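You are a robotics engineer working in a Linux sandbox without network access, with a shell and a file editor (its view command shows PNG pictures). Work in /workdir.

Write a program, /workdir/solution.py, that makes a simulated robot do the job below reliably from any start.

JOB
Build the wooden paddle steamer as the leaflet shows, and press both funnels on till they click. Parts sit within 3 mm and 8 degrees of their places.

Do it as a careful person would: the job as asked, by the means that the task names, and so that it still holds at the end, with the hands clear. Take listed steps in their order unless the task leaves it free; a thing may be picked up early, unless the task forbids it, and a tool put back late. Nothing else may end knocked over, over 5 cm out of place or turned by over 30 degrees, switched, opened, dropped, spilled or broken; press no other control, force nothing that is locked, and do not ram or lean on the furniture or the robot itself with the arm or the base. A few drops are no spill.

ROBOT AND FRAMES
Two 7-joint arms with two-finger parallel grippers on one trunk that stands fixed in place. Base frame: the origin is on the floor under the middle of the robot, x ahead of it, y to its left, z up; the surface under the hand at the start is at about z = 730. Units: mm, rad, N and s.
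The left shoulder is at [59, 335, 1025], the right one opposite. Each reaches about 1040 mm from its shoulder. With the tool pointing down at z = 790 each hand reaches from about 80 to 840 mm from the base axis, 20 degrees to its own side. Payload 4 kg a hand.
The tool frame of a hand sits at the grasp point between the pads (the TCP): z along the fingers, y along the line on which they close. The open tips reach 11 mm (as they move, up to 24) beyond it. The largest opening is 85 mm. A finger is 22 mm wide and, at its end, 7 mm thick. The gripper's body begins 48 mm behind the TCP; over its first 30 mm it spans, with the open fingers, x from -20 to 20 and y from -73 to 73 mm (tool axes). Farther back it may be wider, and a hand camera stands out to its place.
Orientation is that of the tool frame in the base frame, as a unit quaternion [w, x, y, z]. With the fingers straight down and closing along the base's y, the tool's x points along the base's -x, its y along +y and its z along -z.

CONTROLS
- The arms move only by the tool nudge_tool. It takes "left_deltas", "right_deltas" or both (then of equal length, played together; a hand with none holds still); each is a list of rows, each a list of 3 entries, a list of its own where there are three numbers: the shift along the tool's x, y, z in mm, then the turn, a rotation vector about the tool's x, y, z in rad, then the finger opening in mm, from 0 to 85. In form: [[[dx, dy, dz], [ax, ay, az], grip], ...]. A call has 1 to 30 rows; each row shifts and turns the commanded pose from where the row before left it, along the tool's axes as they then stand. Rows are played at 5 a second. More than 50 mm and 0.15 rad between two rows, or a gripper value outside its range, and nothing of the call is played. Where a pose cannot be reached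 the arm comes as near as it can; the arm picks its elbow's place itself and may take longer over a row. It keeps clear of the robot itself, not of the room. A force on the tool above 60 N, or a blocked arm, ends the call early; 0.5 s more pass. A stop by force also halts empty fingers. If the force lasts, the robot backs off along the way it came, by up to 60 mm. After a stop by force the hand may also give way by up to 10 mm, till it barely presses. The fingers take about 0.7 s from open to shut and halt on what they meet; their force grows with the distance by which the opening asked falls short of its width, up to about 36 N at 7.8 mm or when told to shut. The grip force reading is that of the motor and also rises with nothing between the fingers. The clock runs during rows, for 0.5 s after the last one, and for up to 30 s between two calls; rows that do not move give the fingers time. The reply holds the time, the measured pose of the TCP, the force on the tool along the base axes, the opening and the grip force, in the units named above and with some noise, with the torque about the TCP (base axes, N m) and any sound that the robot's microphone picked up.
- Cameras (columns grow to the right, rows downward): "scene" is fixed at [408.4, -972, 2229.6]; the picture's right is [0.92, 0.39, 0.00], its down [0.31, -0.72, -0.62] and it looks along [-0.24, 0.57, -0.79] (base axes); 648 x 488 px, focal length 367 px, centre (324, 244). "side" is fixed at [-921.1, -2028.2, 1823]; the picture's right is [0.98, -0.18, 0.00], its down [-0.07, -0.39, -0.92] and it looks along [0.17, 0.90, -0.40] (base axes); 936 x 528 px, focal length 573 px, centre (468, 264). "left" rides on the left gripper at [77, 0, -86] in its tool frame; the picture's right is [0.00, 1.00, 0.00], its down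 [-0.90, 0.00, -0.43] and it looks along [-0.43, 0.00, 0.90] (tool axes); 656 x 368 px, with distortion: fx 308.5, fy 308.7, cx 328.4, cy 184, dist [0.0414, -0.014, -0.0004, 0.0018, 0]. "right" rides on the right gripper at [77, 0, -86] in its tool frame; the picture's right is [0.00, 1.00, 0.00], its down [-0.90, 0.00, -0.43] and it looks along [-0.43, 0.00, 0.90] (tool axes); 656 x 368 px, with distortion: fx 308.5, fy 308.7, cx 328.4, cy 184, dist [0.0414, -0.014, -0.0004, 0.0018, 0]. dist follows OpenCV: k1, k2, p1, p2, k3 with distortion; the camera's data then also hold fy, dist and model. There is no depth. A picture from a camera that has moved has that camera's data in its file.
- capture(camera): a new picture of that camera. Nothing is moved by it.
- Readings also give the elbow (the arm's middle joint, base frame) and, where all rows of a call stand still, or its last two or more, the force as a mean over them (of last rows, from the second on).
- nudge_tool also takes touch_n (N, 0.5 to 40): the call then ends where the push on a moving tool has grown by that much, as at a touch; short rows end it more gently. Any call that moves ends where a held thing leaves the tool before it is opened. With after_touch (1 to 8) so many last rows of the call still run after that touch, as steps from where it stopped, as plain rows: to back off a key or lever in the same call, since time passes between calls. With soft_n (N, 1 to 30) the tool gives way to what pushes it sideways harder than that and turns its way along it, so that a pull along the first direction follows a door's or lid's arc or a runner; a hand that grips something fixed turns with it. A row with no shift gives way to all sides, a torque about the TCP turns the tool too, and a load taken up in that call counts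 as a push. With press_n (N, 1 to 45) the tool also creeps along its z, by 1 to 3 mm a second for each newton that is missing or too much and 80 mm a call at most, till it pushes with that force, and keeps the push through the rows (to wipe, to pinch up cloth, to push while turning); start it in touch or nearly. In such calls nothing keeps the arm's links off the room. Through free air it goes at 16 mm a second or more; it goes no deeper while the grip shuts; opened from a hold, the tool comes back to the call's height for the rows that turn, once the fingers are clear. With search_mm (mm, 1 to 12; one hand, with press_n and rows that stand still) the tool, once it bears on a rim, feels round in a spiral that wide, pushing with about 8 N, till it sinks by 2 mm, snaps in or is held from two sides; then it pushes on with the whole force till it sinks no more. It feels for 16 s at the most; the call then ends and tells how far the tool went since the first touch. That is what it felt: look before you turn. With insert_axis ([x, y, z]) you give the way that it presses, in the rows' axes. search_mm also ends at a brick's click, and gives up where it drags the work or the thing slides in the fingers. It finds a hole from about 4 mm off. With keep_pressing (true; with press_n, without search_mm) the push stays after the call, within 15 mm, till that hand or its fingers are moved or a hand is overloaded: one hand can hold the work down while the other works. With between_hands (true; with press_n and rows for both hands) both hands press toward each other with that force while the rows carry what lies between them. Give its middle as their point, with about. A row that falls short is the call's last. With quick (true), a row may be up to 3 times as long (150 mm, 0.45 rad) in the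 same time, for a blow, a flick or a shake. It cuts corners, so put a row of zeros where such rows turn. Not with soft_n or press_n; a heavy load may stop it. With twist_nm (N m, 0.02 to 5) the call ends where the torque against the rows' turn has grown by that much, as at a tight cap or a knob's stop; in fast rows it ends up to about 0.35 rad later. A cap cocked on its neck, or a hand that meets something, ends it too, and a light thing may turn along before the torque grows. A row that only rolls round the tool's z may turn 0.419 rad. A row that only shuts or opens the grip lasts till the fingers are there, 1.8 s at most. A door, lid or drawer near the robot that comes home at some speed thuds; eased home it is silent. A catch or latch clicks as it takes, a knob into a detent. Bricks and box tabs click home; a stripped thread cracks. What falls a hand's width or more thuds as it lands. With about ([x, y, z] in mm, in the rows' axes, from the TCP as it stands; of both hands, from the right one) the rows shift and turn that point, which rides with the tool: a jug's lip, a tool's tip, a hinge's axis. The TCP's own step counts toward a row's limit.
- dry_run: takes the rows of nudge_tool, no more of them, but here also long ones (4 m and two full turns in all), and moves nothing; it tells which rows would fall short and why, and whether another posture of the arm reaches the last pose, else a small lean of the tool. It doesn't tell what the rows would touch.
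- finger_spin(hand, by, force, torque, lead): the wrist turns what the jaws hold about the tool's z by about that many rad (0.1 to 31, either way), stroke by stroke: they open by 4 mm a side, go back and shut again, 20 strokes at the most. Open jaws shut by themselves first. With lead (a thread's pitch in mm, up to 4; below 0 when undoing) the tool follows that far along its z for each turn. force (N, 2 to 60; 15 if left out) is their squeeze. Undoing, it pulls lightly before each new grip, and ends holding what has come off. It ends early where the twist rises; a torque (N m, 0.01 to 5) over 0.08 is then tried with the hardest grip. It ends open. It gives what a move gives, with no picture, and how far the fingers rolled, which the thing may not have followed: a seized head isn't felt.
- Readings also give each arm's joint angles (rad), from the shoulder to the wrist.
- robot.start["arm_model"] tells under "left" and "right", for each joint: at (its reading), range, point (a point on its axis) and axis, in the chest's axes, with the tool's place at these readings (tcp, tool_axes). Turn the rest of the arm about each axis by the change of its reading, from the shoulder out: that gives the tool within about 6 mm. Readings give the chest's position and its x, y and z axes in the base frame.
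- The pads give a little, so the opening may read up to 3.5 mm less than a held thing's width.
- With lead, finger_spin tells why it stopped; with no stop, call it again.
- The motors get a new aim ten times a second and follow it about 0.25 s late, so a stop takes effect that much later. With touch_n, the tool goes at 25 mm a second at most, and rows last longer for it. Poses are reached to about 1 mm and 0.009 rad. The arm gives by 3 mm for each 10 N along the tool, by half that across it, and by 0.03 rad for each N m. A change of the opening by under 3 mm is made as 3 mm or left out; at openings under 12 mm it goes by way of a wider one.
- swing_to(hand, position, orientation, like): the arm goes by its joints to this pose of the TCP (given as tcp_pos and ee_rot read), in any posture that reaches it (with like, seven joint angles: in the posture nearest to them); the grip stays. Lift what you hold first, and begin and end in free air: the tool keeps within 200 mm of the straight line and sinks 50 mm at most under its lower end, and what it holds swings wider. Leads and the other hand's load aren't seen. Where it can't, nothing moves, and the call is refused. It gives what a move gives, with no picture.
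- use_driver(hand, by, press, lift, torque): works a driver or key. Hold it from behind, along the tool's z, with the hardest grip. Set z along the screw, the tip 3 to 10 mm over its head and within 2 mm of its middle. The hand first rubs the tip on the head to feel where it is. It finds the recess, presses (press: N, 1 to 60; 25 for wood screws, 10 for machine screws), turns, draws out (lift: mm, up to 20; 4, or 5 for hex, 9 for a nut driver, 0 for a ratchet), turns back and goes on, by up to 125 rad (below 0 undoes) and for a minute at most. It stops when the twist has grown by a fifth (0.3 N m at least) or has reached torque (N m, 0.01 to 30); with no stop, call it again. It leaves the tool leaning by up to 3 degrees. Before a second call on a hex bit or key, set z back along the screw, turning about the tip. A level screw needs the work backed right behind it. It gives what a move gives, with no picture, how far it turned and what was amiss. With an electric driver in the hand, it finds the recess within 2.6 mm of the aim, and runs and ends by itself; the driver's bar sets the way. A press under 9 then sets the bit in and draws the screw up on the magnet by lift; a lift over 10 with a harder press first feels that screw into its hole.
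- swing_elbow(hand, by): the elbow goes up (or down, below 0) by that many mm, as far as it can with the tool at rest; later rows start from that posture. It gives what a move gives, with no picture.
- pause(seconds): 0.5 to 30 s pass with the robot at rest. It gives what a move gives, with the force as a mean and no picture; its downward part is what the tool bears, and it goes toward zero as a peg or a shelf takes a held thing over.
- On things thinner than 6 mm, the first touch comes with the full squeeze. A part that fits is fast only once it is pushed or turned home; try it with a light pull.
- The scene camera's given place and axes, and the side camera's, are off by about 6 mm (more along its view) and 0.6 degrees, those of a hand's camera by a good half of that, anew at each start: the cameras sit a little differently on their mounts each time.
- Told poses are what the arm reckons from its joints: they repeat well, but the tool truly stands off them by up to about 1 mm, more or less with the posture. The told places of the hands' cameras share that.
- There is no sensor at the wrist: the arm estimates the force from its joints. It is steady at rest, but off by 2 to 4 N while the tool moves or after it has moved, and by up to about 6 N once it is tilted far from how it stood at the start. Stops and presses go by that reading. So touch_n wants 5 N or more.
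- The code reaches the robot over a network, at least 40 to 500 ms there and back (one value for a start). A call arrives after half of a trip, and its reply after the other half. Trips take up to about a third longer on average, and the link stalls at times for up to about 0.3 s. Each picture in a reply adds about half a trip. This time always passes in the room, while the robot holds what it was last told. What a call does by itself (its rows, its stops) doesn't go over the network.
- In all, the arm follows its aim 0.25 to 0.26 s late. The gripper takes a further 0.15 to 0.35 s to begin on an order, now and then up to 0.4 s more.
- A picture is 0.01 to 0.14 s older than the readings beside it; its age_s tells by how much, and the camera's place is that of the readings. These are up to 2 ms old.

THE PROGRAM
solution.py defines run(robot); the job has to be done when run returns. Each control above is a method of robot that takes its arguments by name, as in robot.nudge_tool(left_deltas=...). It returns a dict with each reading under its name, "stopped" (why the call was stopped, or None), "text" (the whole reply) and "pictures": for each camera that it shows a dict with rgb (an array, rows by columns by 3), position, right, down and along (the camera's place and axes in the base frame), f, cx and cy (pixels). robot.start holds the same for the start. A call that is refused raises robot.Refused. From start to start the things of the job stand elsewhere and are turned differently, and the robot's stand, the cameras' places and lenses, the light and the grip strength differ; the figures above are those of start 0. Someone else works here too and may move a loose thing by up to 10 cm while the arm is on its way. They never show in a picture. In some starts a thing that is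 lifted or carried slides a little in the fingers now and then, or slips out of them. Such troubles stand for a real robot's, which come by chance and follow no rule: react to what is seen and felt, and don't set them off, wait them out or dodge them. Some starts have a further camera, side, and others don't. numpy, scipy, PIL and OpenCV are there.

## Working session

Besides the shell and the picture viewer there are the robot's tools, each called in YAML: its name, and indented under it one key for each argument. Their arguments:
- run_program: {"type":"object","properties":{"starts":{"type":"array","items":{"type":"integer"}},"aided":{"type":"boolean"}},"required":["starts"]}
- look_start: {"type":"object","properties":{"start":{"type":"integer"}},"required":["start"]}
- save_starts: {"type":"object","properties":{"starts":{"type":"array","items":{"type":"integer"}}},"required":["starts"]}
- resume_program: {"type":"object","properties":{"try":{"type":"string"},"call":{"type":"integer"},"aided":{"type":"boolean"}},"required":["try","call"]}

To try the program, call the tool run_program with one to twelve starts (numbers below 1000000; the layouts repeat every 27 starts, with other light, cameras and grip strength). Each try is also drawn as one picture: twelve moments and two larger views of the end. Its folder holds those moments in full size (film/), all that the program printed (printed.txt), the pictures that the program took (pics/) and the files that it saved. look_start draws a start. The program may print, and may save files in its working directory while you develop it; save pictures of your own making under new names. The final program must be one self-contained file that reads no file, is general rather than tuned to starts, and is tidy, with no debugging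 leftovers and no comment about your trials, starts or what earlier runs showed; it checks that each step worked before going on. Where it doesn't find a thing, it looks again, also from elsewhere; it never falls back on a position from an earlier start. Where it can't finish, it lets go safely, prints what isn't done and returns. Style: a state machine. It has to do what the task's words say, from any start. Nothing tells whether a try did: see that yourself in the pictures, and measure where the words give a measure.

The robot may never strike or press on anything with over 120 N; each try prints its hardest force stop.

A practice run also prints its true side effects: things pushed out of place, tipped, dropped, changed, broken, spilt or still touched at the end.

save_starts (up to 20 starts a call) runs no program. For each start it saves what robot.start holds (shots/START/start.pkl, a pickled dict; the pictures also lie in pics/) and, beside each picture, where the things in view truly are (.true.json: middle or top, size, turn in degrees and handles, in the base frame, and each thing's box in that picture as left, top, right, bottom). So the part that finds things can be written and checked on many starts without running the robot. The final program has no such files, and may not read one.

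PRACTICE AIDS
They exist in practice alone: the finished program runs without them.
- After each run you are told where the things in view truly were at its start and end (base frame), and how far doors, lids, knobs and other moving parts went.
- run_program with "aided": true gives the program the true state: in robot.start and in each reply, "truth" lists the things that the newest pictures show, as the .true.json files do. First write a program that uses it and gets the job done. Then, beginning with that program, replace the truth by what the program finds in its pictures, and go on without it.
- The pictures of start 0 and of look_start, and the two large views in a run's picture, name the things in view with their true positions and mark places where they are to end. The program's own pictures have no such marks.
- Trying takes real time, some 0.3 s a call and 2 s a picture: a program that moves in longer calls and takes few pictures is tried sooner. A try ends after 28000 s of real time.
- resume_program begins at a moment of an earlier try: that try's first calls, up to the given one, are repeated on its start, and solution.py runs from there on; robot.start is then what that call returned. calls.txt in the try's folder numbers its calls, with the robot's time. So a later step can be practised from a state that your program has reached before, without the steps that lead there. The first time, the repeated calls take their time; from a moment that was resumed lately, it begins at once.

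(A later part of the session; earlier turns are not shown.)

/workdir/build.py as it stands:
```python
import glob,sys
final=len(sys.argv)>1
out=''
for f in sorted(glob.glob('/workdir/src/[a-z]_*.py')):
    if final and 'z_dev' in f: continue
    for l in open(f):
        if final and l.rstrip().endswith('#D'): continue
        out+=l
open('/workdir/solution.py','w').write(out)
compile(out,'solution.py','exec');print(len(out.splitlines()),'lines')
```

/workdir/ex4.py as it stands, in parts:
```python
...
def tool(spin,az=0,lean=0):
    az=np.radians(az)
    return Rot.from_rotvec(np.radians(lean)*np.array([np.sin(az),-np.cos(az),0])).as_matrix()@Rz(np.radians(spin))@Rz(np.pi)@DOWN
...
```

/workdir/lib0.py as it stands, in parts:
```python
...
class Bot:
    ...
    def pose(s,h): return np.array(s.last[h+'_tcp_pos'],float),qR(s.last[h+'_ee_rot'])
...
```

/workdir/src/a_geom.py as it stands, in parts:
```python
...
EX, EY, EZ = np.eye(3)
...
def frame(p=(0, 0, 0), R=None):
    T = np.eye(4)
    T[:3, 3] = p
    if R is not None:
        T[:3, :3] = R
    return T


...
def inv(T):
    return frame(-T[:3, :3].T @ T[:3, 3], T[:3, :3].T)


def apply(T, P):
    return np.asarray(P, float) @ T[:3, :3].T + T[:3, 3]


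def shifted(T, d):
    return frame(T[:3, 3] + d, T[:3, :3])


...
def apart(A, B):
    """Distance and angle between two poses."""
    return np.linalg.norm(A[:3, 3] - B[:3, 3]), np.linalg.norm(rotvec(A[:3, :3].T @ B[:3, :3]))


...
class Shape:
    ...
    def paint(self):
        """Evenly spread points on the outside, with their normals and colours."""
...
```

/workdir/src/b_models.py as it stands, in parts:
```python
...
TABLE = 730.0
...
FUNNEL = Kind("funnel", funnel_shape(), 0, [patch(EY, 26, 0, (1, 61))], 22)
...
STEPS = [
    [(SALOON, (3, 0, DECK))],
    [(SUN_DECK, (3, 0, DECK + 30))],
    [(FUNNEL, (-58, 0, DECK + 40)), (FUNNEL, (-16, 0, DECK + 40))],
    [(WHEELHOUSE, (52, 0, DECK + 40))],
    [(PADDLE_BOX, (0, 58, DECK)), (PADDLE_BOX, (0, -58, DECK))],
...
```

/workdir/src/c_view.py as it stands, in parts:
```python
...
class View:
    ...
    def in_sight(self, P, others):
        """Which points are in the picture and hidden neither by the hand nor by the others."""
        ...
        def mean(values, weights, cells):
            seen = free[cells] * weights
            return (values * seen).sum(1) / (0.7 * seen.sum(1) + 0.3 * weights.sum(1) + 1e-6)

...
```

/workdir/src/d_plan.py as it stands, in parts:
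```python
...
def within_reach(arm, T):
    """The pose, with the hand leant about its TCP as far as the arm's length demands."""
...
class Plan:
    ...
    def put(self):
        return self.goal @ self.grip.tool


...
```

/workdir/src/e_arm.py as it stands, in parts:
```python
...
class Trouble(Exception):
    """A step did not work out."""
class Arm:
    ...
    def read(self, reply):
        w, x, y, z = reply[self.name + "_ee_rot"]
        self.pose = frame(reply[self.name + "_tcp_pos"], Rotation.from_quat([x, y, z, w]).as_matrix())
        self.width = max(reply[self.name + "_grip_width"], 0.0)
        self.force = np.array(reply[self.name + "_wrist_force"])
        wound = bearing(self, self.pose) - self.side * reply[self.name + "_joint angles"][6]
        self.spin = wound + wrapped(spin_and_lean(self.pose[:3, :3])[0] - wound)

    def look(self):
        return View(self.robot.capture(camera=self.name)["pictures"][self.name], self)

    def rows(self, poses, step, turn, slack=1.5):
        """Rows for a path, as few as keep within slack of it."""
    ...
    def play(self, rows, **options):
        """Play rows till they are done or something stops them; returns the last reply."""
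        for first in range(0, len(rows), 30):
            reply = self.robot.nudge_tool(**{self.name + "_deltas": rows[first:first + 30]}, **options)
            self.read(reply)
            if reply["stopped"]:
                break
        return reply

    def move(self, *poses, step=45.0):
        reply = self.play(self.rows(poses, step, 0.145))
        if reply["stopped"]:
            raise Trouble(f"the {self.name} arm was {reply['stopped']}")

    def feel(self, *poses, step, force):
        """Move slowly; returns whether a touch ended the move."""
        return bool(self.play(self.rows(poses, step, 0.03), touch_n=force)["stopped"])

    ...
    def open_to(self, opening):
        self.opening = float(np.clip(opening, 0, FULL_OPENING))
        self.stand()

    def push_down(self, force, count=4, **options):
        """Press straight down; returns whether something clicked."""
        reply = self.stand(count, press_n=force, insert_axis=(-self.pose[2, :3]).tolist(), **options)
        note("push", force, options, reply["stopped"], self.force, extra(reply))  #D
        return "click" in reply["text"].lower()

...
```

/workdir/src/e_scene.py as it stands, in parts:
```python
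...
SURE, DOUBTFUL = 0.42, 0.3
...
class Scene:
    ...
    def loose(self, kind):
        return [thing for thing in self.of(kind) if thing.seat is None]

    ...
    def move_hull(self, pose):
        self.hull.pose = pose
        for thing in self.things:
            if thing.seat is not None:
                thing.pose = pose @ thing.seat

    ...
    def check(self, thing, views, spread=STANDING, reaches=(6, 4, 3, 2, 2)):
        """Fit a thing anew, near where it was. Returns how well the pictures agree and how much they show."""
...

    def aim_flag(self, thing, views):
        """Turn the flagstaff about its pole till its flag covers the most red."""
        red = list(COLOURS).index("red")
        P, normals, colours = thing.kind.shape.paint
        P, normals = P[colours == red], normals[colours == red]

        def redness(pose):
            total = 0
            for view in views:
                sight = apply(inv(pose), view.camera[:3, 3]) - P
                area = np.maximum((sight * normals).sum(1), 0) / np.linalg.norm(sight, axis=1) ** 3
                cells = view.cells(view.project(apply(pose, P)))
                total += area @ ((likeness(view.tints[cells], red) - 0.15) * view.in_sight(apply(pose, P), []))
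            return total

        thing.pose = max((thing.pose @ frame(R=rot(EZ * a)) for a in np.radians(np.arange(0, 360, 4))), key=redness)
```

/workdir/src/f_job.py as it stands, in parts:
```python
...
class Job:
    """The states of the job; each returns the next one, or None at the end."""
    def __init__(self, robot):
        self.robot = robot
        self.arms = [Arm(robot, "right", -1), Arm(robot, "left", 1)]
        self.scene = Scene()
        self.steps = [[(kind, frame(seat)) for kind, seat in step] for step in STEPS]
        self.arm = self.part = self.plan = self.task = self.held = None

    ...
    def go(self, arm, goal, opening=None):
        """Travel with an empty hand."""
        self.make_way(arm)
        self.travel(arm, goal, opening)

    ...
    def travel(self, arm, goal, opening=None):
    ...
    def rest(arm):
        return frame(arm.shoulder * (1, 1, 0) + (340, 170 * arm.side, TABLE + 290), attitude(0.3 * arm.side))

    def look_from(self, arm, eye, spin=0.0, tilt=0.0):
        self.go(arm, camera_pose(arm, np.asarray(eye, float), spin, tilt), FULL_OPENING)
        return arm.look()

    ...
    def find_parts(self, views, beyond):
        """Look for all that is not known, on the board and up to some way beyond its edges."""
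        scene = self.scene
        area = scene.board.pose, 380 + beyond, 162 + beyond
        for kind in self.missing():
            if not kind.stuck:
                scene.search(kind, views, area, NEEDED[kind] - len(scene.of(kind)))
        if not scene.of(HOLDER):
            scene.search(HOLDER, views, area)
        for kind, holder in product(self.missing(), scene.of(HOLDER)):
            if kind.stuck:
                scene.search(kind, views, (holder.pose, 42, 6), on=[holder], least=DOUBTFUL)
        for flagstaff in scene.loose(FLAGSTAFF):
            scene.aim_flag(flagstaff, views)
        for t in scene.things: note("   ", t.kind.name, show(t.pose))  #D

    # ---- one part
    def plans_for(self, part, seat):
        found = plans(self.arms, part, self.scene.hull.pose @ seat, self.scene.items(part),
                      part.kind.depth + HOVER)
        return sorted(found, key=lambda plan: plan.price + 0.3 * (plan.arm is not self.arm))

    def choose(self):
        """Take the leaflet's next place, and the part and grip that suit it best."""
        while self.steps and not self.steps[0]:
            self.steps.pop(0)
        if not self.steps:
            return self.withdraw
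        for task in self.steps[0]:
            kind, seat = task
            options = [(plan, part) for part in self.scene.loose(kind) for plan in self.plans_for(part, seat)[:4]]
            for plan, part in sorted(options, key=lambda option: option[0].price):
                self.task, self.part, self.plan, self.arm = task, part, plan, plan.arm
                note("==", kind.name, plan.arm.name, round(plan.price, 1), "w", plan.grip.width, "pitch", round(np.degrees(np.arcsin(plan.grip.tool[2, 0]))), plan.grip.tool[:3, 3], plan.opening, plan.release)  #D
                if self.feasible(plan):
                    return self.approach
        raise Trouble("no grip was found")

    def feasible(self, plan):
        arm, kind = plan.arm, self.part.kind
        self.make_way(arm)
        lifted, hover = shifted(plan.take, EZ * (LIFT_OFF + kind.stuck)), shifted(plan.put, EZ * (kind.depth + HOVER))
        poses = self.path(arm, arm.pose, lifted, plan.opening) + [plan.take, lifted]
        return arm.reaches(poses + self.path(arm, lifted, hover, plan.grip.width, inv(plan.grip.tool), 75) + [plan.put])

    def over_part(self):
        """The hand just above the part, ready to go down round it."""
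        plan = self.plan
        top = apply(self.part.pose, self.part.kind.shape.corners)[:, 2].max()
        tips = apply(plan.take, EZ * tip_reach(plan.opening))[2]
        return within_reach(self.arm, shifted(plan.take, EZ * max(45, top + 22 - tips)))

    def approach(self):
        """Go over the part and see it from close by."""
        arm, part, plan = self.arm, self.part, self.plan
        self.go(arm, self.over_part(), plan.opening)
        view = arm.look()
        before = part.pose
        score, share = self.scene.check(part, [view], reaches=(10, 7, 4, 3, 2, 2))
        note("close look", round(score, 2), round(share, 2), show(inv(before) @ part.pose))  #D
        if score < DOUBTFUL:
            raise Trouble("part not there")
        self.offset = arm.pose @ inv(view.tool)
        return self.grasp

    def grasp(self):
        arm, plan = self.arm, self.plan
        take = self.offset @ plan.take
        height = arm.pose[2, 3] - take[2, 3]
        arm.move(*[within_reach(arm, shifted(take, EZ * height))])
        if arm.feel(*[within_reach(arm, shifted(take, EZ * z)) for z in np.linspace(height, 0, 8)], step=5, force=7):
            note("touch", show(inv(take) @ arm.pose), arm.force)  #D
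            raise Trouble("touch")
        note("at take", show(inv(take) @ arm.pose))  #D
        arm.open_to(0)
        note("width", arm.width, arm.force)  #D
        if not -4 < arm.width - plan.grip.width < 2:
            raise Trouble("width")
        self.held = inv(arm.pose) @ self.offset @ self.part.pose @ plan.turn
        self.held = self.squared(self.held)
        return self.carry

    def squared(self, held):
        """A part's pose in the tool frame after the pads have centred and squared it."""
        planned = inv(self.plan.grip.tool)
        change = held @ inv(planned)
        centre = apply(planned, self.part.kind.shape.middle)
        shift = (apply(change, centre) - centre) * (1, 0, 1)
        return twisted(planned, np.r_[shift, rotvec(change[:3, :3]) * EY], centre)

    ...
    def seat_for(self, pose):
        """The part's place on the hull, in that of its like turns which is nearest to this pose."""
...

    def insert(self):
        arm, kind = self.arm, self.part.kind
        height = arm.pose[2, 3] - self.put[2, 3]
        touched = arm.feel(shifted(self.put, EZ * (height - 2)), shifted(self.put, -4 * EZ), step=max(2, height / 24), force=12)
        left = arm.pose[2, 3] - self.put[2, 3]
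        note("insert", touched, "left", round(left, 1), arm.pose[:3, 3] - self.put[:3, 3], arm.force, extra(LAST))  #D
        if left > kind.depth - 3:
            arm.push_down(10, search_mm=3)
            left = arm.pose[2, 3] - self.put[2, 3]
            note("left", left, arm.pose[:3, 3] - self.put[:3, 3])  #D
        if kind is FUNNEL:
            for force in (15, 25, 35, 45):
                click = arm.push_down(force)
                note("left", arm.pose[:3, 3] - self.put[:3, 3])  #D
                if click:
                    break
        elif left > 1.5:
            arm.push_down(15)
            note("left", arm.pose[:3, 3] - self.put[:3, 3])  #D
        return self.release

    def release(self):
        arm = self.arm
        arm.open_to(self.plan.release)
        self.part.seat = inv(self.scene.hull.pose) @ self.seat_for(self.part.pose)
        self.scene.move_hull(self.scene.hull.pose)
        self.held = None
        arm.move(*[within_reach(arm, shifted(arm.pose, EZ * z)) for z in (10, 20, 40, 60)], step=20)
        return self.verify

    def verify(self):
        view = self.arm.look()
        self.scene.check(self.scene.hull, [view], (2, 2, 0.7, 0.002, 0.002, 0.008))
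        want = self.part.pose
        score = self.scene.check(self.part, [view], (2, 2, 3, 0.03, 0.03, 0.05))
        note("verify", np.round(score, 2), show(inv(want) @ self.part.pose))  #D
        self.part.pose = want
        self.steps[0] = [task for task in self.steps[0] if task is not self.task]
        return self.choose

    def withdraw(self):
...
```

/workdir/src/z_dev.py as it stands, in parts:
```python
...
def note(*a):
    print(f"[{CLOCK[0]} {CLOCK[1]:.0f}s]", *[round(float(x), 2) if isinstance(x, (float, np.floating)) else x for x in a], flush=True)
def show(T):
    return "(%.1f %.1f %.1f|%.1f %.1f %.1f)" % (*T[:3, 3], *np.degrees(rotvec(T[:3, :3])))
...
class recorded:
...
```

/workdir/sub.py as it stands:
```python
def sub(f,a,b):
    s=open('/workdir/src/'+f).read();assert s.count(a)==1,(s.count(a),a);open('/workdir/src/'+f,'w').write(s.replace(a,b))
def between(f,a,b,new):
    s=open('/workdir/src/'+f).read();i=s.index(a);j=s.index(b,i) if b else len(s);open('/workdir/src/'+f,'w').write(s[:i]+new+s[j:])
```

```bash
cd /workdir && cp -r src src_v1 && python - <<'EOF'
from sub import *
# --- arm: holding check
sub('e_arm.py','''        self.force = np.array(reply[self.name + "_wrist_force"])
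''','''        self.force = np.array(reply[self.name + "_wrist_force"])
        self.holding = self.width > 4 and reply[self.name + "_grasp_force"] > 8
''')
sub('e_arm.py','''    def move(self, *poses, step=45.0):
        reply = self.play(self.rows(poses, step, 0.145))
        if reply["stopped"]:
            raise Trouble(f"the {self.name} arm was {reply['stopped']}")
''','''    def move(self, *poses, step=45.0):
        reply = self.play(self.rows(poses, step, 0.145))
        if reply["stopped"]:
            raise Trouble(f"the {self.name} arm was {reply['stopped']}")

    def rise(self, height, step=20.0):
        self.move(*[within_reach(self, shifted(self.pose, EZ * z)) for z in np.linspace(0, height, 6)[1:]], step=step)
''')
sub('e_arm.py','''        for first in range(0, len(rows), 30):
            reply = self.robot.nudge_tool(**{self.name + "_deltas": rows[first:first + 30]}, **options)
            self.read(reply)
''','''        for first in range(0, len(rows), 30):
            loaded = self.holding and self.opening == 0
            reply = self.robot.nudge_tool(**{self.name + "_deltas": rows[first:first + 30]}, **options)
            self.read(reply)
            if loaded and not self.holding:
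                raise Trouble("the part slipped out of the fingers")
''')
sub('e_scene.py','''    def aim_flag(''','''    def review(self, views):
        """Fit anew what the pictures show of the loose things, and forget those that are not there.
        Returns whether anything has changed."""
        changed = False
        for thing in [thing for thing in self.things if thing.seat is None and thing is not self.board]:
            before = thing.pose
            if not any(view.in_sight(apply(before, thing.kind.shape.paint[0][:60]), []).mean() > 0.3 for view in views):
                continue
            score, share = self.check(thing, views)
            note("   review", thing.kind.name, round(score, 2), round(share, 2), show(inv(before) @ thing.pose))  #D
            if share > 0.5 and score < 0.2 and thing.kind.patches:
                self.things.remove(thing)
                changed = True
            changed |= apart(before, thing.pose)[0] > 5
        return changed

    def aim_flag(''')
between('f_job.py','    def choose(self):','    def feasible(','''    def open_places(self):
        """The places of the leaflet's steps that are still empty, step by step."""
        filled = [thing.seat[:3, 3] for thing in self.scene.things if thing.seat is not None]
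        steps = [[(kind, frame(seat)) for kind, seat in step if not any(np.allclose(seat, p, atol=1) for p in filled)]
                 for step in STEPS]
        return [step for step in steps if step]

    def choose(self):
        """Take the leaflet's next place, and the part and grip that suit it best."""
        if not self.open_places():
            return self.withdraw
        for task in self.open_places()[0]:
            kind, seat = task
            options = [(plan, part) for part in self.scene.loose(kind) for plan in self.plans_for(part, seat)[:4]]
            for plan, part in sorted(options, key=lambda option: option[0].price):
                self.task, self.part, self.plan, self.arm = task, part, plan, plan.arm
                note("==", kind.name, plan.arm.name, round(plan.price, 1), "w", plan.grip.width, "pitch", round(np.degrees(np.arcsin(plan.grip.tool[2, 0]))), plan.grip.tool[:3, 3], plan.opening, plan.release)  #D
                if self.feasible(plan):
                    return self.approach
        raise Trouble("no grip was found")

''')
sub('f_job.py','''        self.steps = [[(kind, frame(seat)) for kind, seat in step] for step in STEPS]
''','')
between('f_job.py','    def approach(self):','    def squared(','''    def approach(self):
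        """Go over the part and see it from close by."""
        arm, part, plan = self.arm, self.part, self.plan
        self.go(arm, self.over_part(), plan.opening)
        view = arm.look()
        before = part.pose
        score, share = self.scene.check(part, [view], reaches=(10, 7, 4, 3, 2, 2))
        note("close look", round(score, 2), round(share, 2), show(inv(before) @ part.pose))  #D
        if score < DOUBTFUL:
            raise Trouble(f"the {part.kind.name} is not where it was")
        self.offset = arm.pose @ inv(view.tool)
        return self.grasp

    def grasp(self):
        arm, part, plan = self.arm, self.part, self.plan
        take = self.offset @ plan.take
        height = arm.pose[2, 3] - take[2, 3]
        arm.move(within_reach(arm, shifted(take, EZ * height)))
        if arm.feel(*[within_reach(arm, shifted(take, EZ * z)) for z in np.linspace(height, 0, 8)], step=5, force=7):
            note("touch", show(inv(take) @ arm.pose), arm.force)  #D
            raise Trouble("the fingers met something on their way down")
        view = arm.look()
        before = part.pose
        score, share = self.scene.check(part, [view], (2, 2, 0.7, 0.004, 0.004, 0.04))
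        note("at take", show(inv(take) @ arm.pose), round(score, 2), round(share, 2), show(inv(before) @ part.pose))  #D
        if score < DOUBTFUL:
            raise Trouble(f"the {part.kind.name} is not between the fingers")
        arm.open_to(0)
        note("width", arm.width, arm.force)  #D
        if not (arm.holding and -4 < arm.width - plan.grip.width < 2):
            arm.open_to(plan.opening)
            raise Trouble("the fingers did not close on the part as planned")
        self.held = self.squared(inv(view.tool) @ part.pose @ plan.turn)
        return self.carry

''')
between('f_job.py','    def insert(self):',None,'''    def insert(self):
        """Lower the part onto its pins, feeling for them where it hangs."""
        arm, kind = self.arm, self.part.kind
        height = arm.pose[2, 3] - self.put[2, 3]
        touched = arm.feel(shifted(self.put, EZ * (height - 2)), shifted(self.put, -2 * EZ), step=max(2, height / 24), force=12)
        note("insert", touched, arm.pose[:3, 3] - self.put[:3, 3], arm.force)  #D
        for options in ({}, {"search_mm": 3}):
            left = arm.pose[2, 3] - self.put[2, 3]
            if left > 1.5:
                arm.push_down(10, min(30, 4 + int(left / 2.5)), **options)
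                note("left", arm.pose[:3, 3] - self.put[:3, 3])  #D
        if kind is FUNNEL:
            for force in (15, 25, 35, 45):
                click = arm.push_down(force, 8)
                note("left", arm.pose[:3, 3] - self.put[:3, 3])  #D
                if click:
                    break
        return self.release

    def release(self):
        arm = self.arm
        arm.open_to(self.plan.release)
        self.part.seat = inv(self.scene.hull.pose) @ self.seat_for(self.part.pose)
        self.scene.move_hull(self.scene.hull.pose)
        self.held = None
        arm.rise(60)
        return self.verify

    def verify(self):
        view = self.arm.look()
        self.scene.check(self.scene.hull, [view], (2, 2, 0.7, 0.002, 0.002, 0.008))
        want = self.part.pose
        score = self.scene.check(self.part, [view], (2, 2, 3, 0.03, 0.03, 0.05))
        note("verify", np.round(score, 2), show(inv(want) @ self.part.pose))  #D
        self.part.pose = want
        return self.choose

    def recover(self):
        arm, scene = self.arm, self.scene
        if arm.holding:
            return None
        place = arm.pose[:3, 3]
        self.held = None
        arm.rise(50)
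        views = [self.look_from(arm, (*(place[:2] - (40, 0)), TABLE + 330), tilt=0.1)]
        if self.part in scene.things and self.part.seat is None:
            scene.things.remove(self.part)
        scene.review(views)
        self.find_parts(views, 60)
        return self.choose

    def withdraw(self):
        for arm in self.arms:
            self.travel(arm, self.rest(arm))


def run(robot):
    robot = recorded(robot)  #D
    job = Job(robot)
    state = job.survey
    setbacks = 0
    while state:
        try:
            state = state()
        except (Trouble, robot.Refused) as trouble:
            note("TROUBLE", state.__name__, trouble, show(job.arm.pose))  #D
            setbacks += 1
            state = job.recover if setbacks < 6 else None
''')
sub('f_job.py','''        for t in scene.things: note("   ", t.kind.name, show(t.pose))  #D
''','')
EOF
python build.py
```

```text
1559 lines
```

run_program:
  starts: [0]

```text
start 0: the program ran to its end; ended at 540 s after 345 calls; force stops 0; side effects: none; picture: runs/012_start0/film.png
truly, at the start (base frame, mm): steamer hull middle [626.0, -96.0, 796.0], turned -98.0 degrees; saloon block middle [758.0, -233.0, 754.0], turned -95.0 degrees; sun deck middle [790.0, 0.0, 744.0], turned -100.0 degrees; wheelhouse middle [743.0, -379.0, 755.0], turned -86.0 degrees; paddle box middle [624.0, 187.0, 758.0], turned -90.0 degrees; paddle box middle [542.0, -372.0, 758.0], turned -108.0 degrees; lifeboat middle [683.0, 174.0, 748.0], turned -104.0 degrees; capstan middle [604.0, -365.0, 749.0], turned -98.0 degrees; mast middle [759.0, 212.0, 806.0], turned -98.0 degrees; flagstaff middle [743.0, 158.0, 785.0], turned -8.0 degrees; steamer funnel middle [820.0, 145.0, 770.0],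 turned -98.0 degrees; steamer funnel middle [669.0, -369.0, 770.0], turned -98.0 degrees; mast holder middle [755.0, 184.0, 750.0], turned -98.0 degrees; steamer project board middle [680.0, -103.0, 734.0], turned -98.0 degrees
truly, at the end (base frame, mm): steamer hull middle [626.0, -95.0, 796.0], turned -98.0 degrees; saloon block middle [626.0, -98.0, 806.0], turned -98.0 degrees; sun deck middle [626.0, -98.0, 826.0], turned -98.0 degrees; wheelhouse middle [619.0, -147.0, 847.0], turned -98.0 degrees; paddle box middle [569.0, -87.0, 810.0], turned -98.0 degrees; paddle box middle [684.0, -103.0, 810.0], turned -97.0 degrees; capstan middle [605.0, -254.0, 801.0], turned -105.0 degrees; mast middle [610.0, -214.0, 837.0], turned -92.0 degrees; flagstaff middle [743.0, 157.0, 785.0], turned -8.0 degrees; steamer funnel middle [629.0, -80.0, 862.0], turned -179.0 degrees; steamer funnel middle [634.0, -38.0, 862.0], turned -90.0 degrees; mast holder middle [755.0, 184.0, 750.0], turned -98.0 degrees; steamer project board middle [680.0, -103.0, 734.0], turned -98.0 degrees; paddle steamer leaflet middle [950.0, -140.0, 863.0], turned -98.0 degrees
f left 2.7 w 14 pitch 8 [-2.1  -0.77 27.18] 30 24
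[280 468s] close look 0.45 1.0 (-0.5 -0.3 0.0|0.0 -0.0 -2.2)
[283 475s] at take (0.1 -0.7 1.2|0.2 -0.3 -0.1) 0.22 0.97 (0.0 0.0 0.0|0.0 0.0 0.0)
[283 475s] TROUBLE grasp the flagstaff is not between the fingers (749.2 156.3 787.3|-177.7 -19.7 -11.8)
[288 481s]    review mast holder 0.9 1.0 (-0.5 0.3 -0.1|-0.0 -0.0 -0.3)
[288 481s] search flagstaff [0.32 0.31 0.29 0.06]
[288 481s] == flagstaff left 2.6 w 14 pitch 8 [-2.1  -0.77 27.18] 30 24
[293 484s] close look 0.23 1.0 (0.0 0.0 0.0|0.0 0.0 0.0)
[293 484s] TROUBLE approach the flagstaff is not where it was (748.2 153.4 868.6|177.9 -17.4 12.7)
[298 488s]    review hull 0.63 0.37 (0.3 -0.7 0.2|-0.0 0.1 0.0)
[298 488s]    review mast holder 0.9 1.0 (-0.2 0.4 0.1|0.0 -0.0 -0.0)
[298 488s] search flagstaff [0.66 0.48 0.27 0.1 ]
[298 488s] == flagstaff left 2.7 w 14 pitch 8 [-2.1  -0.77 27.18] 30 24
[303 492s] close look 0.48 1.0 (-1.7 -0.0 0.1|0.0 -0.0 1.9)
[306 498s] at take (-0.1 0.6 0.3|-0.1 -0.2 -0.1) 0.22 0.97 (0.0 0.0 0.0|0.0 0.0 0.0)
[306 498s] TROUBLE grasp the flagstaff is not between the fingers (749.1 154.9 788.0|-178.0 -19.9 -12.0)
[311 502s]    review mast holder 0.91 1.0 (1.3 0.5 0.0|0.0 -0.0 0.3)
[311 502s] search flagstaff [0.44 0.43 0.32 0.09]
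[311 502s] == flagstaff left 2.7 w 14 pitch 8 [-2.1  -0.77 27.18] 30 24
[316 507s] close look 0.48 1.0 (0.6 -1.1 0.0|-0.0 -0.0 1.6)
[319 513s] at take (0.5 -0.5 0.2|0.1 0.1 0.1) 0.22 0.97 (0.0 0.0 0.0|0.0 0.0 0.0)
[319 513s] TROUBLE grasp the flagstaff is not between the fingers (749.3 156.6 788.2|-177.7 -19.2 -12.5)
[324 517s]    review mast holder 0.9 1.0 (-1.3 -0.8 0.1|0.0 -0.0 -0.4)
[324 517s] search flagstaff [0.47 0.33 0.32 0.05]
[324 517s] == flagstaff left 2.7 w 14 pitch 8 [-2.1  -0.77 27.18] 30 24
[329 521s] close look 0.49 1.0 (-0.2 0.4 -0.0|-0.0 -0.0 2.6)
[332 526s] at take (1.0 0.0 0.1|0.2 -0.1 0.1) 0.21 0.97 (0.0 0.0 0.0|0.0 0.0 0.0)
[332 526s] TROUBLE grasp the flagstaff is not between the fingers (749.9 155.9 788.6|-177.7 -19.5 -12.0)
[337 531s]    review mast holder 0.9 1.0 (1.2 -0.6 -0.0|-0.0 -0.0 0.1)
[337 531s] search flagstaff [0.49 0.48 0.47 0.09]
[337 531s] == flagstaff left 2.7 w 14 pitch 8 [-2.1  -0.77 27.18] 30 24
[342 534s] close look 0.51 1.0 (-0.7 -0.3 -0.0|-0.0 -0.0 0.6)
[345 540s] at take (0.6 0.0 -0.5|0.1 -0.4 0.2) 0.21 0.97 (0.0 0.0 0.0|0.0 0.0 0.0)
[345 540s] TROUBLE grasp the flagstaff is not between the fingers (749.7 155.9 788.9|-177.9 -19.4 -11.8)
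[345 540s] END cpu 58
```

```bash
cd /workdir && sed -n 16,175p runs/012_start0/printed.txt | cut -c1-230 | sed 's/\["\(left\|right\) joints allow[^"]*"//'
```

```text
[30 50s] == saloon block right 0.4 w 50 pitch 0 [ 0.    0.   22.56] 66 60
[37 83s] close look 0.91 1.0 (-0.1 -0.0 -1.8|-0.0 0.1 0.4)
[40 88s] at take (-0.8 -0.4 -0.3|-0.1 0.1 -0.2) 0.82 0.81 (0.1 0.5 1.1|-0.0 0.0 -0.0)
[41 90s] width 49.9 [-2.1 -0.1  1.6]
[44 94s] held [0.87 0.78] (-0.3 0.2 0.7|0.0 -0.1 0.2) sd [0.1  0.25 0.22]
[44 94s] hull [0.72 0.04] (-0.3 -0.0 0.0|-0.0 0.0 0.1)
[44 94s] off (0.3 -0.5 87.2|-0.1 -0.1 0.1)
[46 95s] held [0.87 0.78] (-0.0 -0.0 0.0|-0.0 0.0 0.0) sd [0.09 0.24 0.21]
[46 95s] hull [0.78 0.1 ] (0.4 0.1 -0.3|0.0 0.0 -0.0)
[46 95s] off (-0.4 0.5 66.6|-0.4 0.2 -0.4)
[48 96s] held [0.88 0.78] (-0.0 -0.0 -0.0|-0.0 0.0 0.0) sd [0.09 0.24 0.21]
[48 96s] hull [0.75 0.11] (0.3 -1.0 -0.7|-0.0 0.0 0.0)
[48 96s] off (-0.2 0.8 67.0|0.2 -0.0 0.1)
[50 97s] held [0.9  0.78] (-0.2 -0.0 1.1|-0.0 -0.2 -0.0) sd [0.09 0.17 0.22]
[50 97s] hull [0.82 0.1 ] (-0.3 0.9 0.8|0.0 0.0 -0.0)
[50 97s] off (0.8 -0.6 66.1|0.3 -0.2 0.2)
[52 98s] held [0.91 0.78] (0.1 -0.0 1.3|0.0 -0.1 -0.0) sd [0.09 0.22 0.22]
[52 98s] hull [0.77 0.11] (-0.2 0.5 0.6|0.0 0.0 -0.0)
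[52 98s] off (-0.0 -0.3 64.9|-0.2 -0.2 -0.2)
[53 100s] insert True [ 0.23  0.01 59.58] [-0.9 -1.7  2.2]
[54 106s] push 10 {} None [-1.  -1.2  0.5] ]
[54 106s] left [ 0.23  0.01 34.28]
[55 125s] push 10 {'search_mm': 3} None [-2.2  2.2  8.3] , 'the right tool went since the first touch: [-0.4, -0.6, -1.2]']
[55 125s] left [-0.47 -0.39 -1.52]
[58 128s] verify [0.98 0.94] (0.2 0.1 -0.3|0.1 -0.2 0.3)
[58 128s] == sun deck right 3.8 w 56 pitch 32 [ 6.15  0.   24.25] 72 66
[63 132s] close look 0.88 0.83 (0.5 -1.3 -2.3|-0.0 -0.1 0.1)
[66 137s] at take (-0.8 0.6 -0.5|-0.1 0.0 -0.2) 0.84 0.74 (-0.3 1.2 1.5|0.0 0.1 -0.1)
[67 139s] width 55.9 [0.2 0.3 1.5]
[70 143s] held [0.76 0.73] (-0.6 0.1 0.4|-0.1 0.2 0.1) sd [0.1  0.21 0.33]
[70 143s] hull [0.73 0.15] (-0.5 0.3 0.3|-0.0 0.0 -0.1)
[70 143s] off (0.2 -0.4 56.3|-0.4 0.3 -0.5)
[72 144s] held [0.76 0.74] (-1.9 0.1 3.7|-0.1 -2.4 0.1) sd [0.11 0.24 0.38]
[72 144s] hull [0.67 0.24] (0.1 -0.4 0.3|-0.0 -0.0 0.0)
[72 144s] off (0.1 0.1 32.1|0.2 -2.6 -0.0)
[74 145s] held [0.76 0.74] (-0.1 -0.0 0.7|0.1 -0.2 -0.1) sd [0.12 0.26 0.33]
[74 145s] hull [0.71 0.25] (0.5 0.0 -0.3|-0.0 -0.0 0.0)
[74 145s] off (-1.1 -0.4 36.2|-0.1 0.3 0.2)
[76 146s] held [0.75 0.74] (0.1 -0.0 0.1|-0.0 -0.1 -0.0) sd [0.12 0.27 0.32]
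[76 146s] hull [0.73 0.22] (-0.6 0.3 -0.0|0.0 0.0 -0.0)
[76 146s] off (0.9 1.1 37.4|0.2 -0.2 0.2)
[78 147s] held [0.79 0.74] (0.1 0.0 0.1|0.0 -0.1 -0.0) sd [0.12 0.27 0.33]
[78 147s] hull [0.7  0.25] (-1.3 -0.7 -0.2|-0.0 0.0 0.0)
[78 147s] off (0.5 -0.2 36.4|-0.1 0.0 -0.3)
[80 153s] insert False [ 0.4  -0.95 -1.17] [ 0.5 -3.   5.9]
[83 156s] verify [0.63 0.84] (-0.4 -0.4 -0.7|0.2 -0.2 0.0)
[83 156s] == funnel right 0.4 w 26 pitch 0 [ 0.    0.   50.63] 42 36
[88 165s] close look 0.7 1.0 (0.7 0.6 0.3|-0.0 -0.0 -0.4)
[91 169s] at take (0.2 -0.1 0.6|-0.3 -0.2 -0.0) 0.57 1.0 (-0.9 -0.4 -0.2|0.0 0.1 0.0)
[92 171s] width 25.5 [-0.7  0.7  2.1]
[95 176s] held [0.22 0.97] (-0.7 0.2 -0.5|-0.1 1.1 0.0) sd [0.45 0.42 0.85]
[95 176s] hull [0.69 0.55] (-0.4 -0.8 0.2|0.0 0.0 -0.0)
[95 176s] off (-2.0 -2.1 46.0|0.1 1.3 -0.0)
[97 177s] held [0.18 0.97] (-0.2 0.1 -0.0|-0.1 1.0 0.0) sd [0.48 0.4  0.84]
[97 177s] hull [0.67 0.52] (0.5 0.0 0.3|0.0 -0.0 -0.0)
[97 177s] off (-0.5 0.2 27.3|-0.2 1.0 0.0)
[99 178s] held [0.15 0.97] (0.0 -0.0 0.1|-0.0 1.2 0.0) sd [0.49 0.42 0.84]
[99 178s] hull [0.71 0.49] (-0.4 0.1 0.1|0.0 0.0 0.0)
[99 178s] off (-2.1 0.3 26.5|0.2 1.1 -0.0)
[101 179s] held [0.21 0.97] (-0.0 -0.0 0.1|0.0 0.7 -0.0) sd [0.48 0.4  0.79]
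[101 179s] hull [0.68 0.47] (0.1 0.8 -0.1|0.0 -0.0 -0.0)
[101 179s] off (0.1 0.3 27.8|0.0 0.7 -0.0)
[102 181s] insert True [-0.29  0.52 26.79] [-1.3  0.2  1.8]
[103 184s] push 10 {} None [-3.3 -0.7  9.5] ]
[103 184s] left [-0.29  0.62 26.79]
[104 194s] push 10 {'search_mm': 3} stopped in row 14 (right hand): it sank and bears again, or is held from two sides; the commanded pose is now the measured one [-1.5 -0.1  3. ] ["right joints allow a turn about the tool's z of:
[104 194s] left [-0.49 -1.08  5.69]
[105 196s] push 15 {} None [-4.5 -0.9 14.3] , 'heard: snap']
[105 196s] left [-0.69 -0.88  4.19]
[106 199s] push 25 {} None [-7.8 -3.  24.7] ]
[106 199s] left [-0.59 -0.88  4.19]
[107 201s] push 35 {} None [-7.6 -4.3 34. ] ]
[107 201s] left [ 0.01 -1.08 -2.41]
[108 203s] push 45 {} None [-11.6  -6.2  44.2] ]
[108 203s] left [ 0.41 -1.28 -3.71]
[111 207s] verify [0.47 1.  ] (-0.4 0.1 0.7|0.2 -0.1 0.1)
[111 207s] == funnel left 1.2 w 26 pitch 16 [ 4.31  0.   52.75] 42 36
[118 215s] close look 0.6 1.0 (0.2 0.8 0.2|0.0 0.0 0.1)
[121 220s] at take (0.3 -0.5 -0.2|-0.1 -0.3 0.1) 0.56 1.0 (0.0 -0.5 0.4|-0.0 -0.1 0.6)
[122 222s] width 25.5 [-0.7  1.3  1.4]
[125 227s] held [0.67 0.96] (-0.1 -0.1 0.5|-0.0 -0.1 -0.0) sd [0.11 0.2  0.49]
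[125 227s] hull [0.72 0.37] (0.2 0.3 -0.6|-0.0 -0.0 -0.0)
[125 227s] off (-0.2 -0.5 45.1|-0.1 -0.6 -0.0)
[127 228s] held [0.63 0.96] (-0.0 -0.0 0.1|-0.0 0.1 0.0) sd [0.11 0.19 0.49]
[127 228s] hull [0.71 0.33] (-0.6 0.4 0.5|-0.0 -0.0 -0.0)
[127 228s] off (-0.3 -0.0 26.6|-0.4 -0.0 -0.0)
[128 232s] insert False [0.17 0.05 2.55] [-1.   2.1  6. ]
[129 233s] push 10 {} None [-1.9  3.   9.7] ]
[129 233s] left [ 0.17 -0.05  2.35]
[130 240s] push 10 {'search_mm': 3} stopped in row 4 (left hand): it sank and bears again, or is held from two sides; the commanded pose is now the measured one [2.3 0.  2.8] ["left joints allow a turn about the tool's z of: [2.26
[130 240s] left [-0.63  0.35  1.25]
[131 242s] push 15 {} None [-1.   2.8 14.8] ]
[131 242s] left [-0.63  0.45  1.25]
[132 244s] push 25 {} None [-4.1  5.7 24.5] ]
[132 244s] left [-0.53  0.35  1.15]
[133 246s] push 35 {} None [-6.4  5.6 27.2] ]
[133 246s] left [-0.43 -0.85 -8.55]
[134 249s] push 45 {} None [-7.7  6.4 43.1] ]
[134 249s] left [  0.27  -1.85 -27.55]
[137 252s] verify [0.64 1.  ] (-0.3 -0.0 1.0|0.1 0.2 -0.0)
[137 252s] == wheelhouse right 0.9 w 40 pitch 0 [ 0.    0.   49.29] 56 50
[144 262s] close look 0.83 1.0 (-0.3 -0.9 0.3|0.0 -0.1 -0.0)
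[147 267s] at take (-0.6 -0.0 -1.0|0.3 -0.1 0.0) 0.69 1.0 (-0.1 0.2 -0.5|0.0 -0.0 -0.3)
[148 268s] width 40.0 [-0.9 -0.4  1.9]
[151 273s] held [0.8  0.95] (-0.5 0.2 1.1|0.1 0.2 0.0) sd [0.2  0.14 0.32]
[151 273s] hull [0.67 0.59] (0.1 0.1 0.5|0.0 -0.0 -0.2)
[151 273s] off (0.8 0.3 38.7|-0.1 0.2 0.2)
[153 274s] held [0.84 0.95] (-0.1 0.0 0.2|0.1 -0.0 0.0) sd [0.2  0.14 0.31]
[153 274s] hull [0.68 0.56] (-0.5 -0.3 0.9|0.0 0.0 0.2)
[153 274s] off (0.6 0.3 20.2|-0.1 0.1 -0.0)
[154 278s] insert False [-0.23  0.17 -0.8 ] [-0.2  0.1  2.6]
[157 280s] verify [0.73 1.  ] (-0.1 -0.2 -0.7|0.1 0.8 0.0)
[157 280s] == paddle box right 3.1 w 76 pitch -8 [ 0.    7.53 17.36] 85 85
[162 290s] close look 0.57 1.0 (-0.4 -0.5 0.5|0.2 -0.0 -0.4)
[165 295s] at take (-0.4 -0.2 0.9|0.0 -0.3 0.2) 0.32 0.97 (-0.0 -0.9 0.8|0.2 0.0 0.0)
[166 297s] width 75.9 [-0.3 -0.4  1.4]
[169 301s] held [0.49 0.96] (0.6 0.3 -0.0|-0.0 -1.3 -0.1) sd [0.2  0.07 0.17]
[169 301s] hull [0.45 0.62] (0.4 -0.0 -0.1|0.0 -0.1 0.0)
[169 301s] off (-0.7 -1.4 33.7|-1.3 0.1 0.3)
[171 302s] held [0.52 0.96] (-0.3 -0.0 0.1|-0.0 -1.2 -0.0) sd [0.2  0.07 0.17]
[171 302s] hull [0.16 0.47] (0.0 0.0 0.0|0.0 0.0 0.0)
[171 302s] off (0.2 -0.6 14.2|-1.2 0.3 -0.1)
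[173 304s] held [0.54 0.96] (0.0 -0.0 -0.1|-0.0 -0.2 0.0) sd [0.2  0.07 0.18]
[173 304s] hull [0.23 0.45] (0.0 0.0 0.0|0.0 0.0 0.0)
[173 304s] off (-0.0 -0.1 14.2|-0.2 -0.1 0.2)
[174 306s] insert False [0.97 0.15 2.66] [-3.7 -1.1 10.3]
[175 308s] push 10 {} None [-3.5 -1.5  9.8] ]
[175 308s] left [1.27 0.15 2.16]
[176 325s] push 10 {'search_mm': 3} None [-2.1 -4.9  9.7] , 'the right tool went since the first touch: [-0.7, 0.6, -0.9]']
[176 325s] left [0.47 0.55 1.16]
[179 328s] verify [0.65 1.  ] (-0.3 1.0 2.7|-1.4 -0.6 1.1)
[179 328s] == paddle box right 2.6 w 76 pitch 16 [ 0.   -1.7  18.45] 85 85
[183 333s] close look 0.63 1.0 (-1.1 1.2 0.6|0.1 -0.0 0.3)
[186 337s] at take (-1.0 0.2 0.6|-0.1 -0.2 -0.3) 0.61 1.0 (0.1 0.0 1.1|0.3 0.0 -0.2)
[187 339s] width 75.9 [-0.8  0.3  1.8]
[190 343s] held [0.24 1.  ] (-0.2 0.2 1.0|-0.0 -3.0 0.2) sd [0.14 0.1  0.3 ]
[190 343s] hull [0.47 0.32] (-0.1 -0.3 0.2|0.0 0.0 -0.1)
[190 343s] off (-0.2 -1.7 31.7|-2.7 0.2 -0.1)
[192 344s] held [0.28 1.  ] (0.0 0.0 0.3|0.0 -1.8 0.0) sd [0.12 0.1  0.27]
[192 344s] hull [0.43 0.2 ] (0.2 -0.3 -0.1|0.0 0.0 0.1)
[192 344s] off (0.1 -0.8 13.7|-2.0 0.0 -0.2)
[194 345s] held [0.38 1.  ] (0.5 0.1 -0.5|0.1 -1.2 0.1) sd [0.1  0.09 0.21]
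[194 345s] hull [0.51 0.21] (0.4 0.5 -0.0|0.0 -0.0 0.1)
[194 345s] off (-1.0 0.1 14.4|-1.1 0.3 0.2)
[196 346s] held [0.41 1.  ] (0.2 0.0 -0.1|0.1 0.3 0.0) sd [0.1  0.09 0.21]
[196 346s] hull [0.47 0.23] (0.0 -0.1 -0.1|-0.0 -0.0 -0.0)
[196 346s] off (-0.1 1.5 15.0|0.6 0.1 -0.3)
[198 347s] held [0.44 1.  ] (0.2 0.0 -0.0|0.1 0.9 0.0) sd [0.1  0.08 0.2 ]
[198 347s] hull [0.57 0.2 ] (0.0 0.0 -0.1|0.0 -0.0 0.0)
[198 347s] off (0.8 0.3 13.6|0.9 -0.1 0.2)
[200 351s] insert True [-0.01  0.47  3.07] [-0.9 -0.7  2.5]
[201 353s] push 10 {} None [-2.2 -0.9  8.7] ]
[201 353s] left [0.09 0.57 3.07]
[202 366s] push 10 {'search_mm': 3} stopped in row 5 (right hand): it sank and bears again, or is held from two sides; the commanded pose is now the measured one [-1.3 -1.   2.3] ["right joints allow a turn about the tool's z of: 
[202 366s] left [-0.71  1.07  2.67]
[205 368s] verify [0.71 1.  ] (-0.2 -0.2 2.9|-1.1 -0.1 0.1)
[205 368s] == capstan right 1.8 w 18 pitch 0 [ 0.    0.   25.81] 34 28
[210 373s] close look 0.49 1.0 (-0.2 -0.5 0.0|0.0 -0.0 -0.1)
[213 378s] at take (0.1 0.4 0.7|-0.2 0.1 0.3) 0.34 1.0 (0.2 -0.1 0.1|-0.0 0.0 0.1)
[214 379s] width 17.7 [ 0.3 -0.8  2.3]
```

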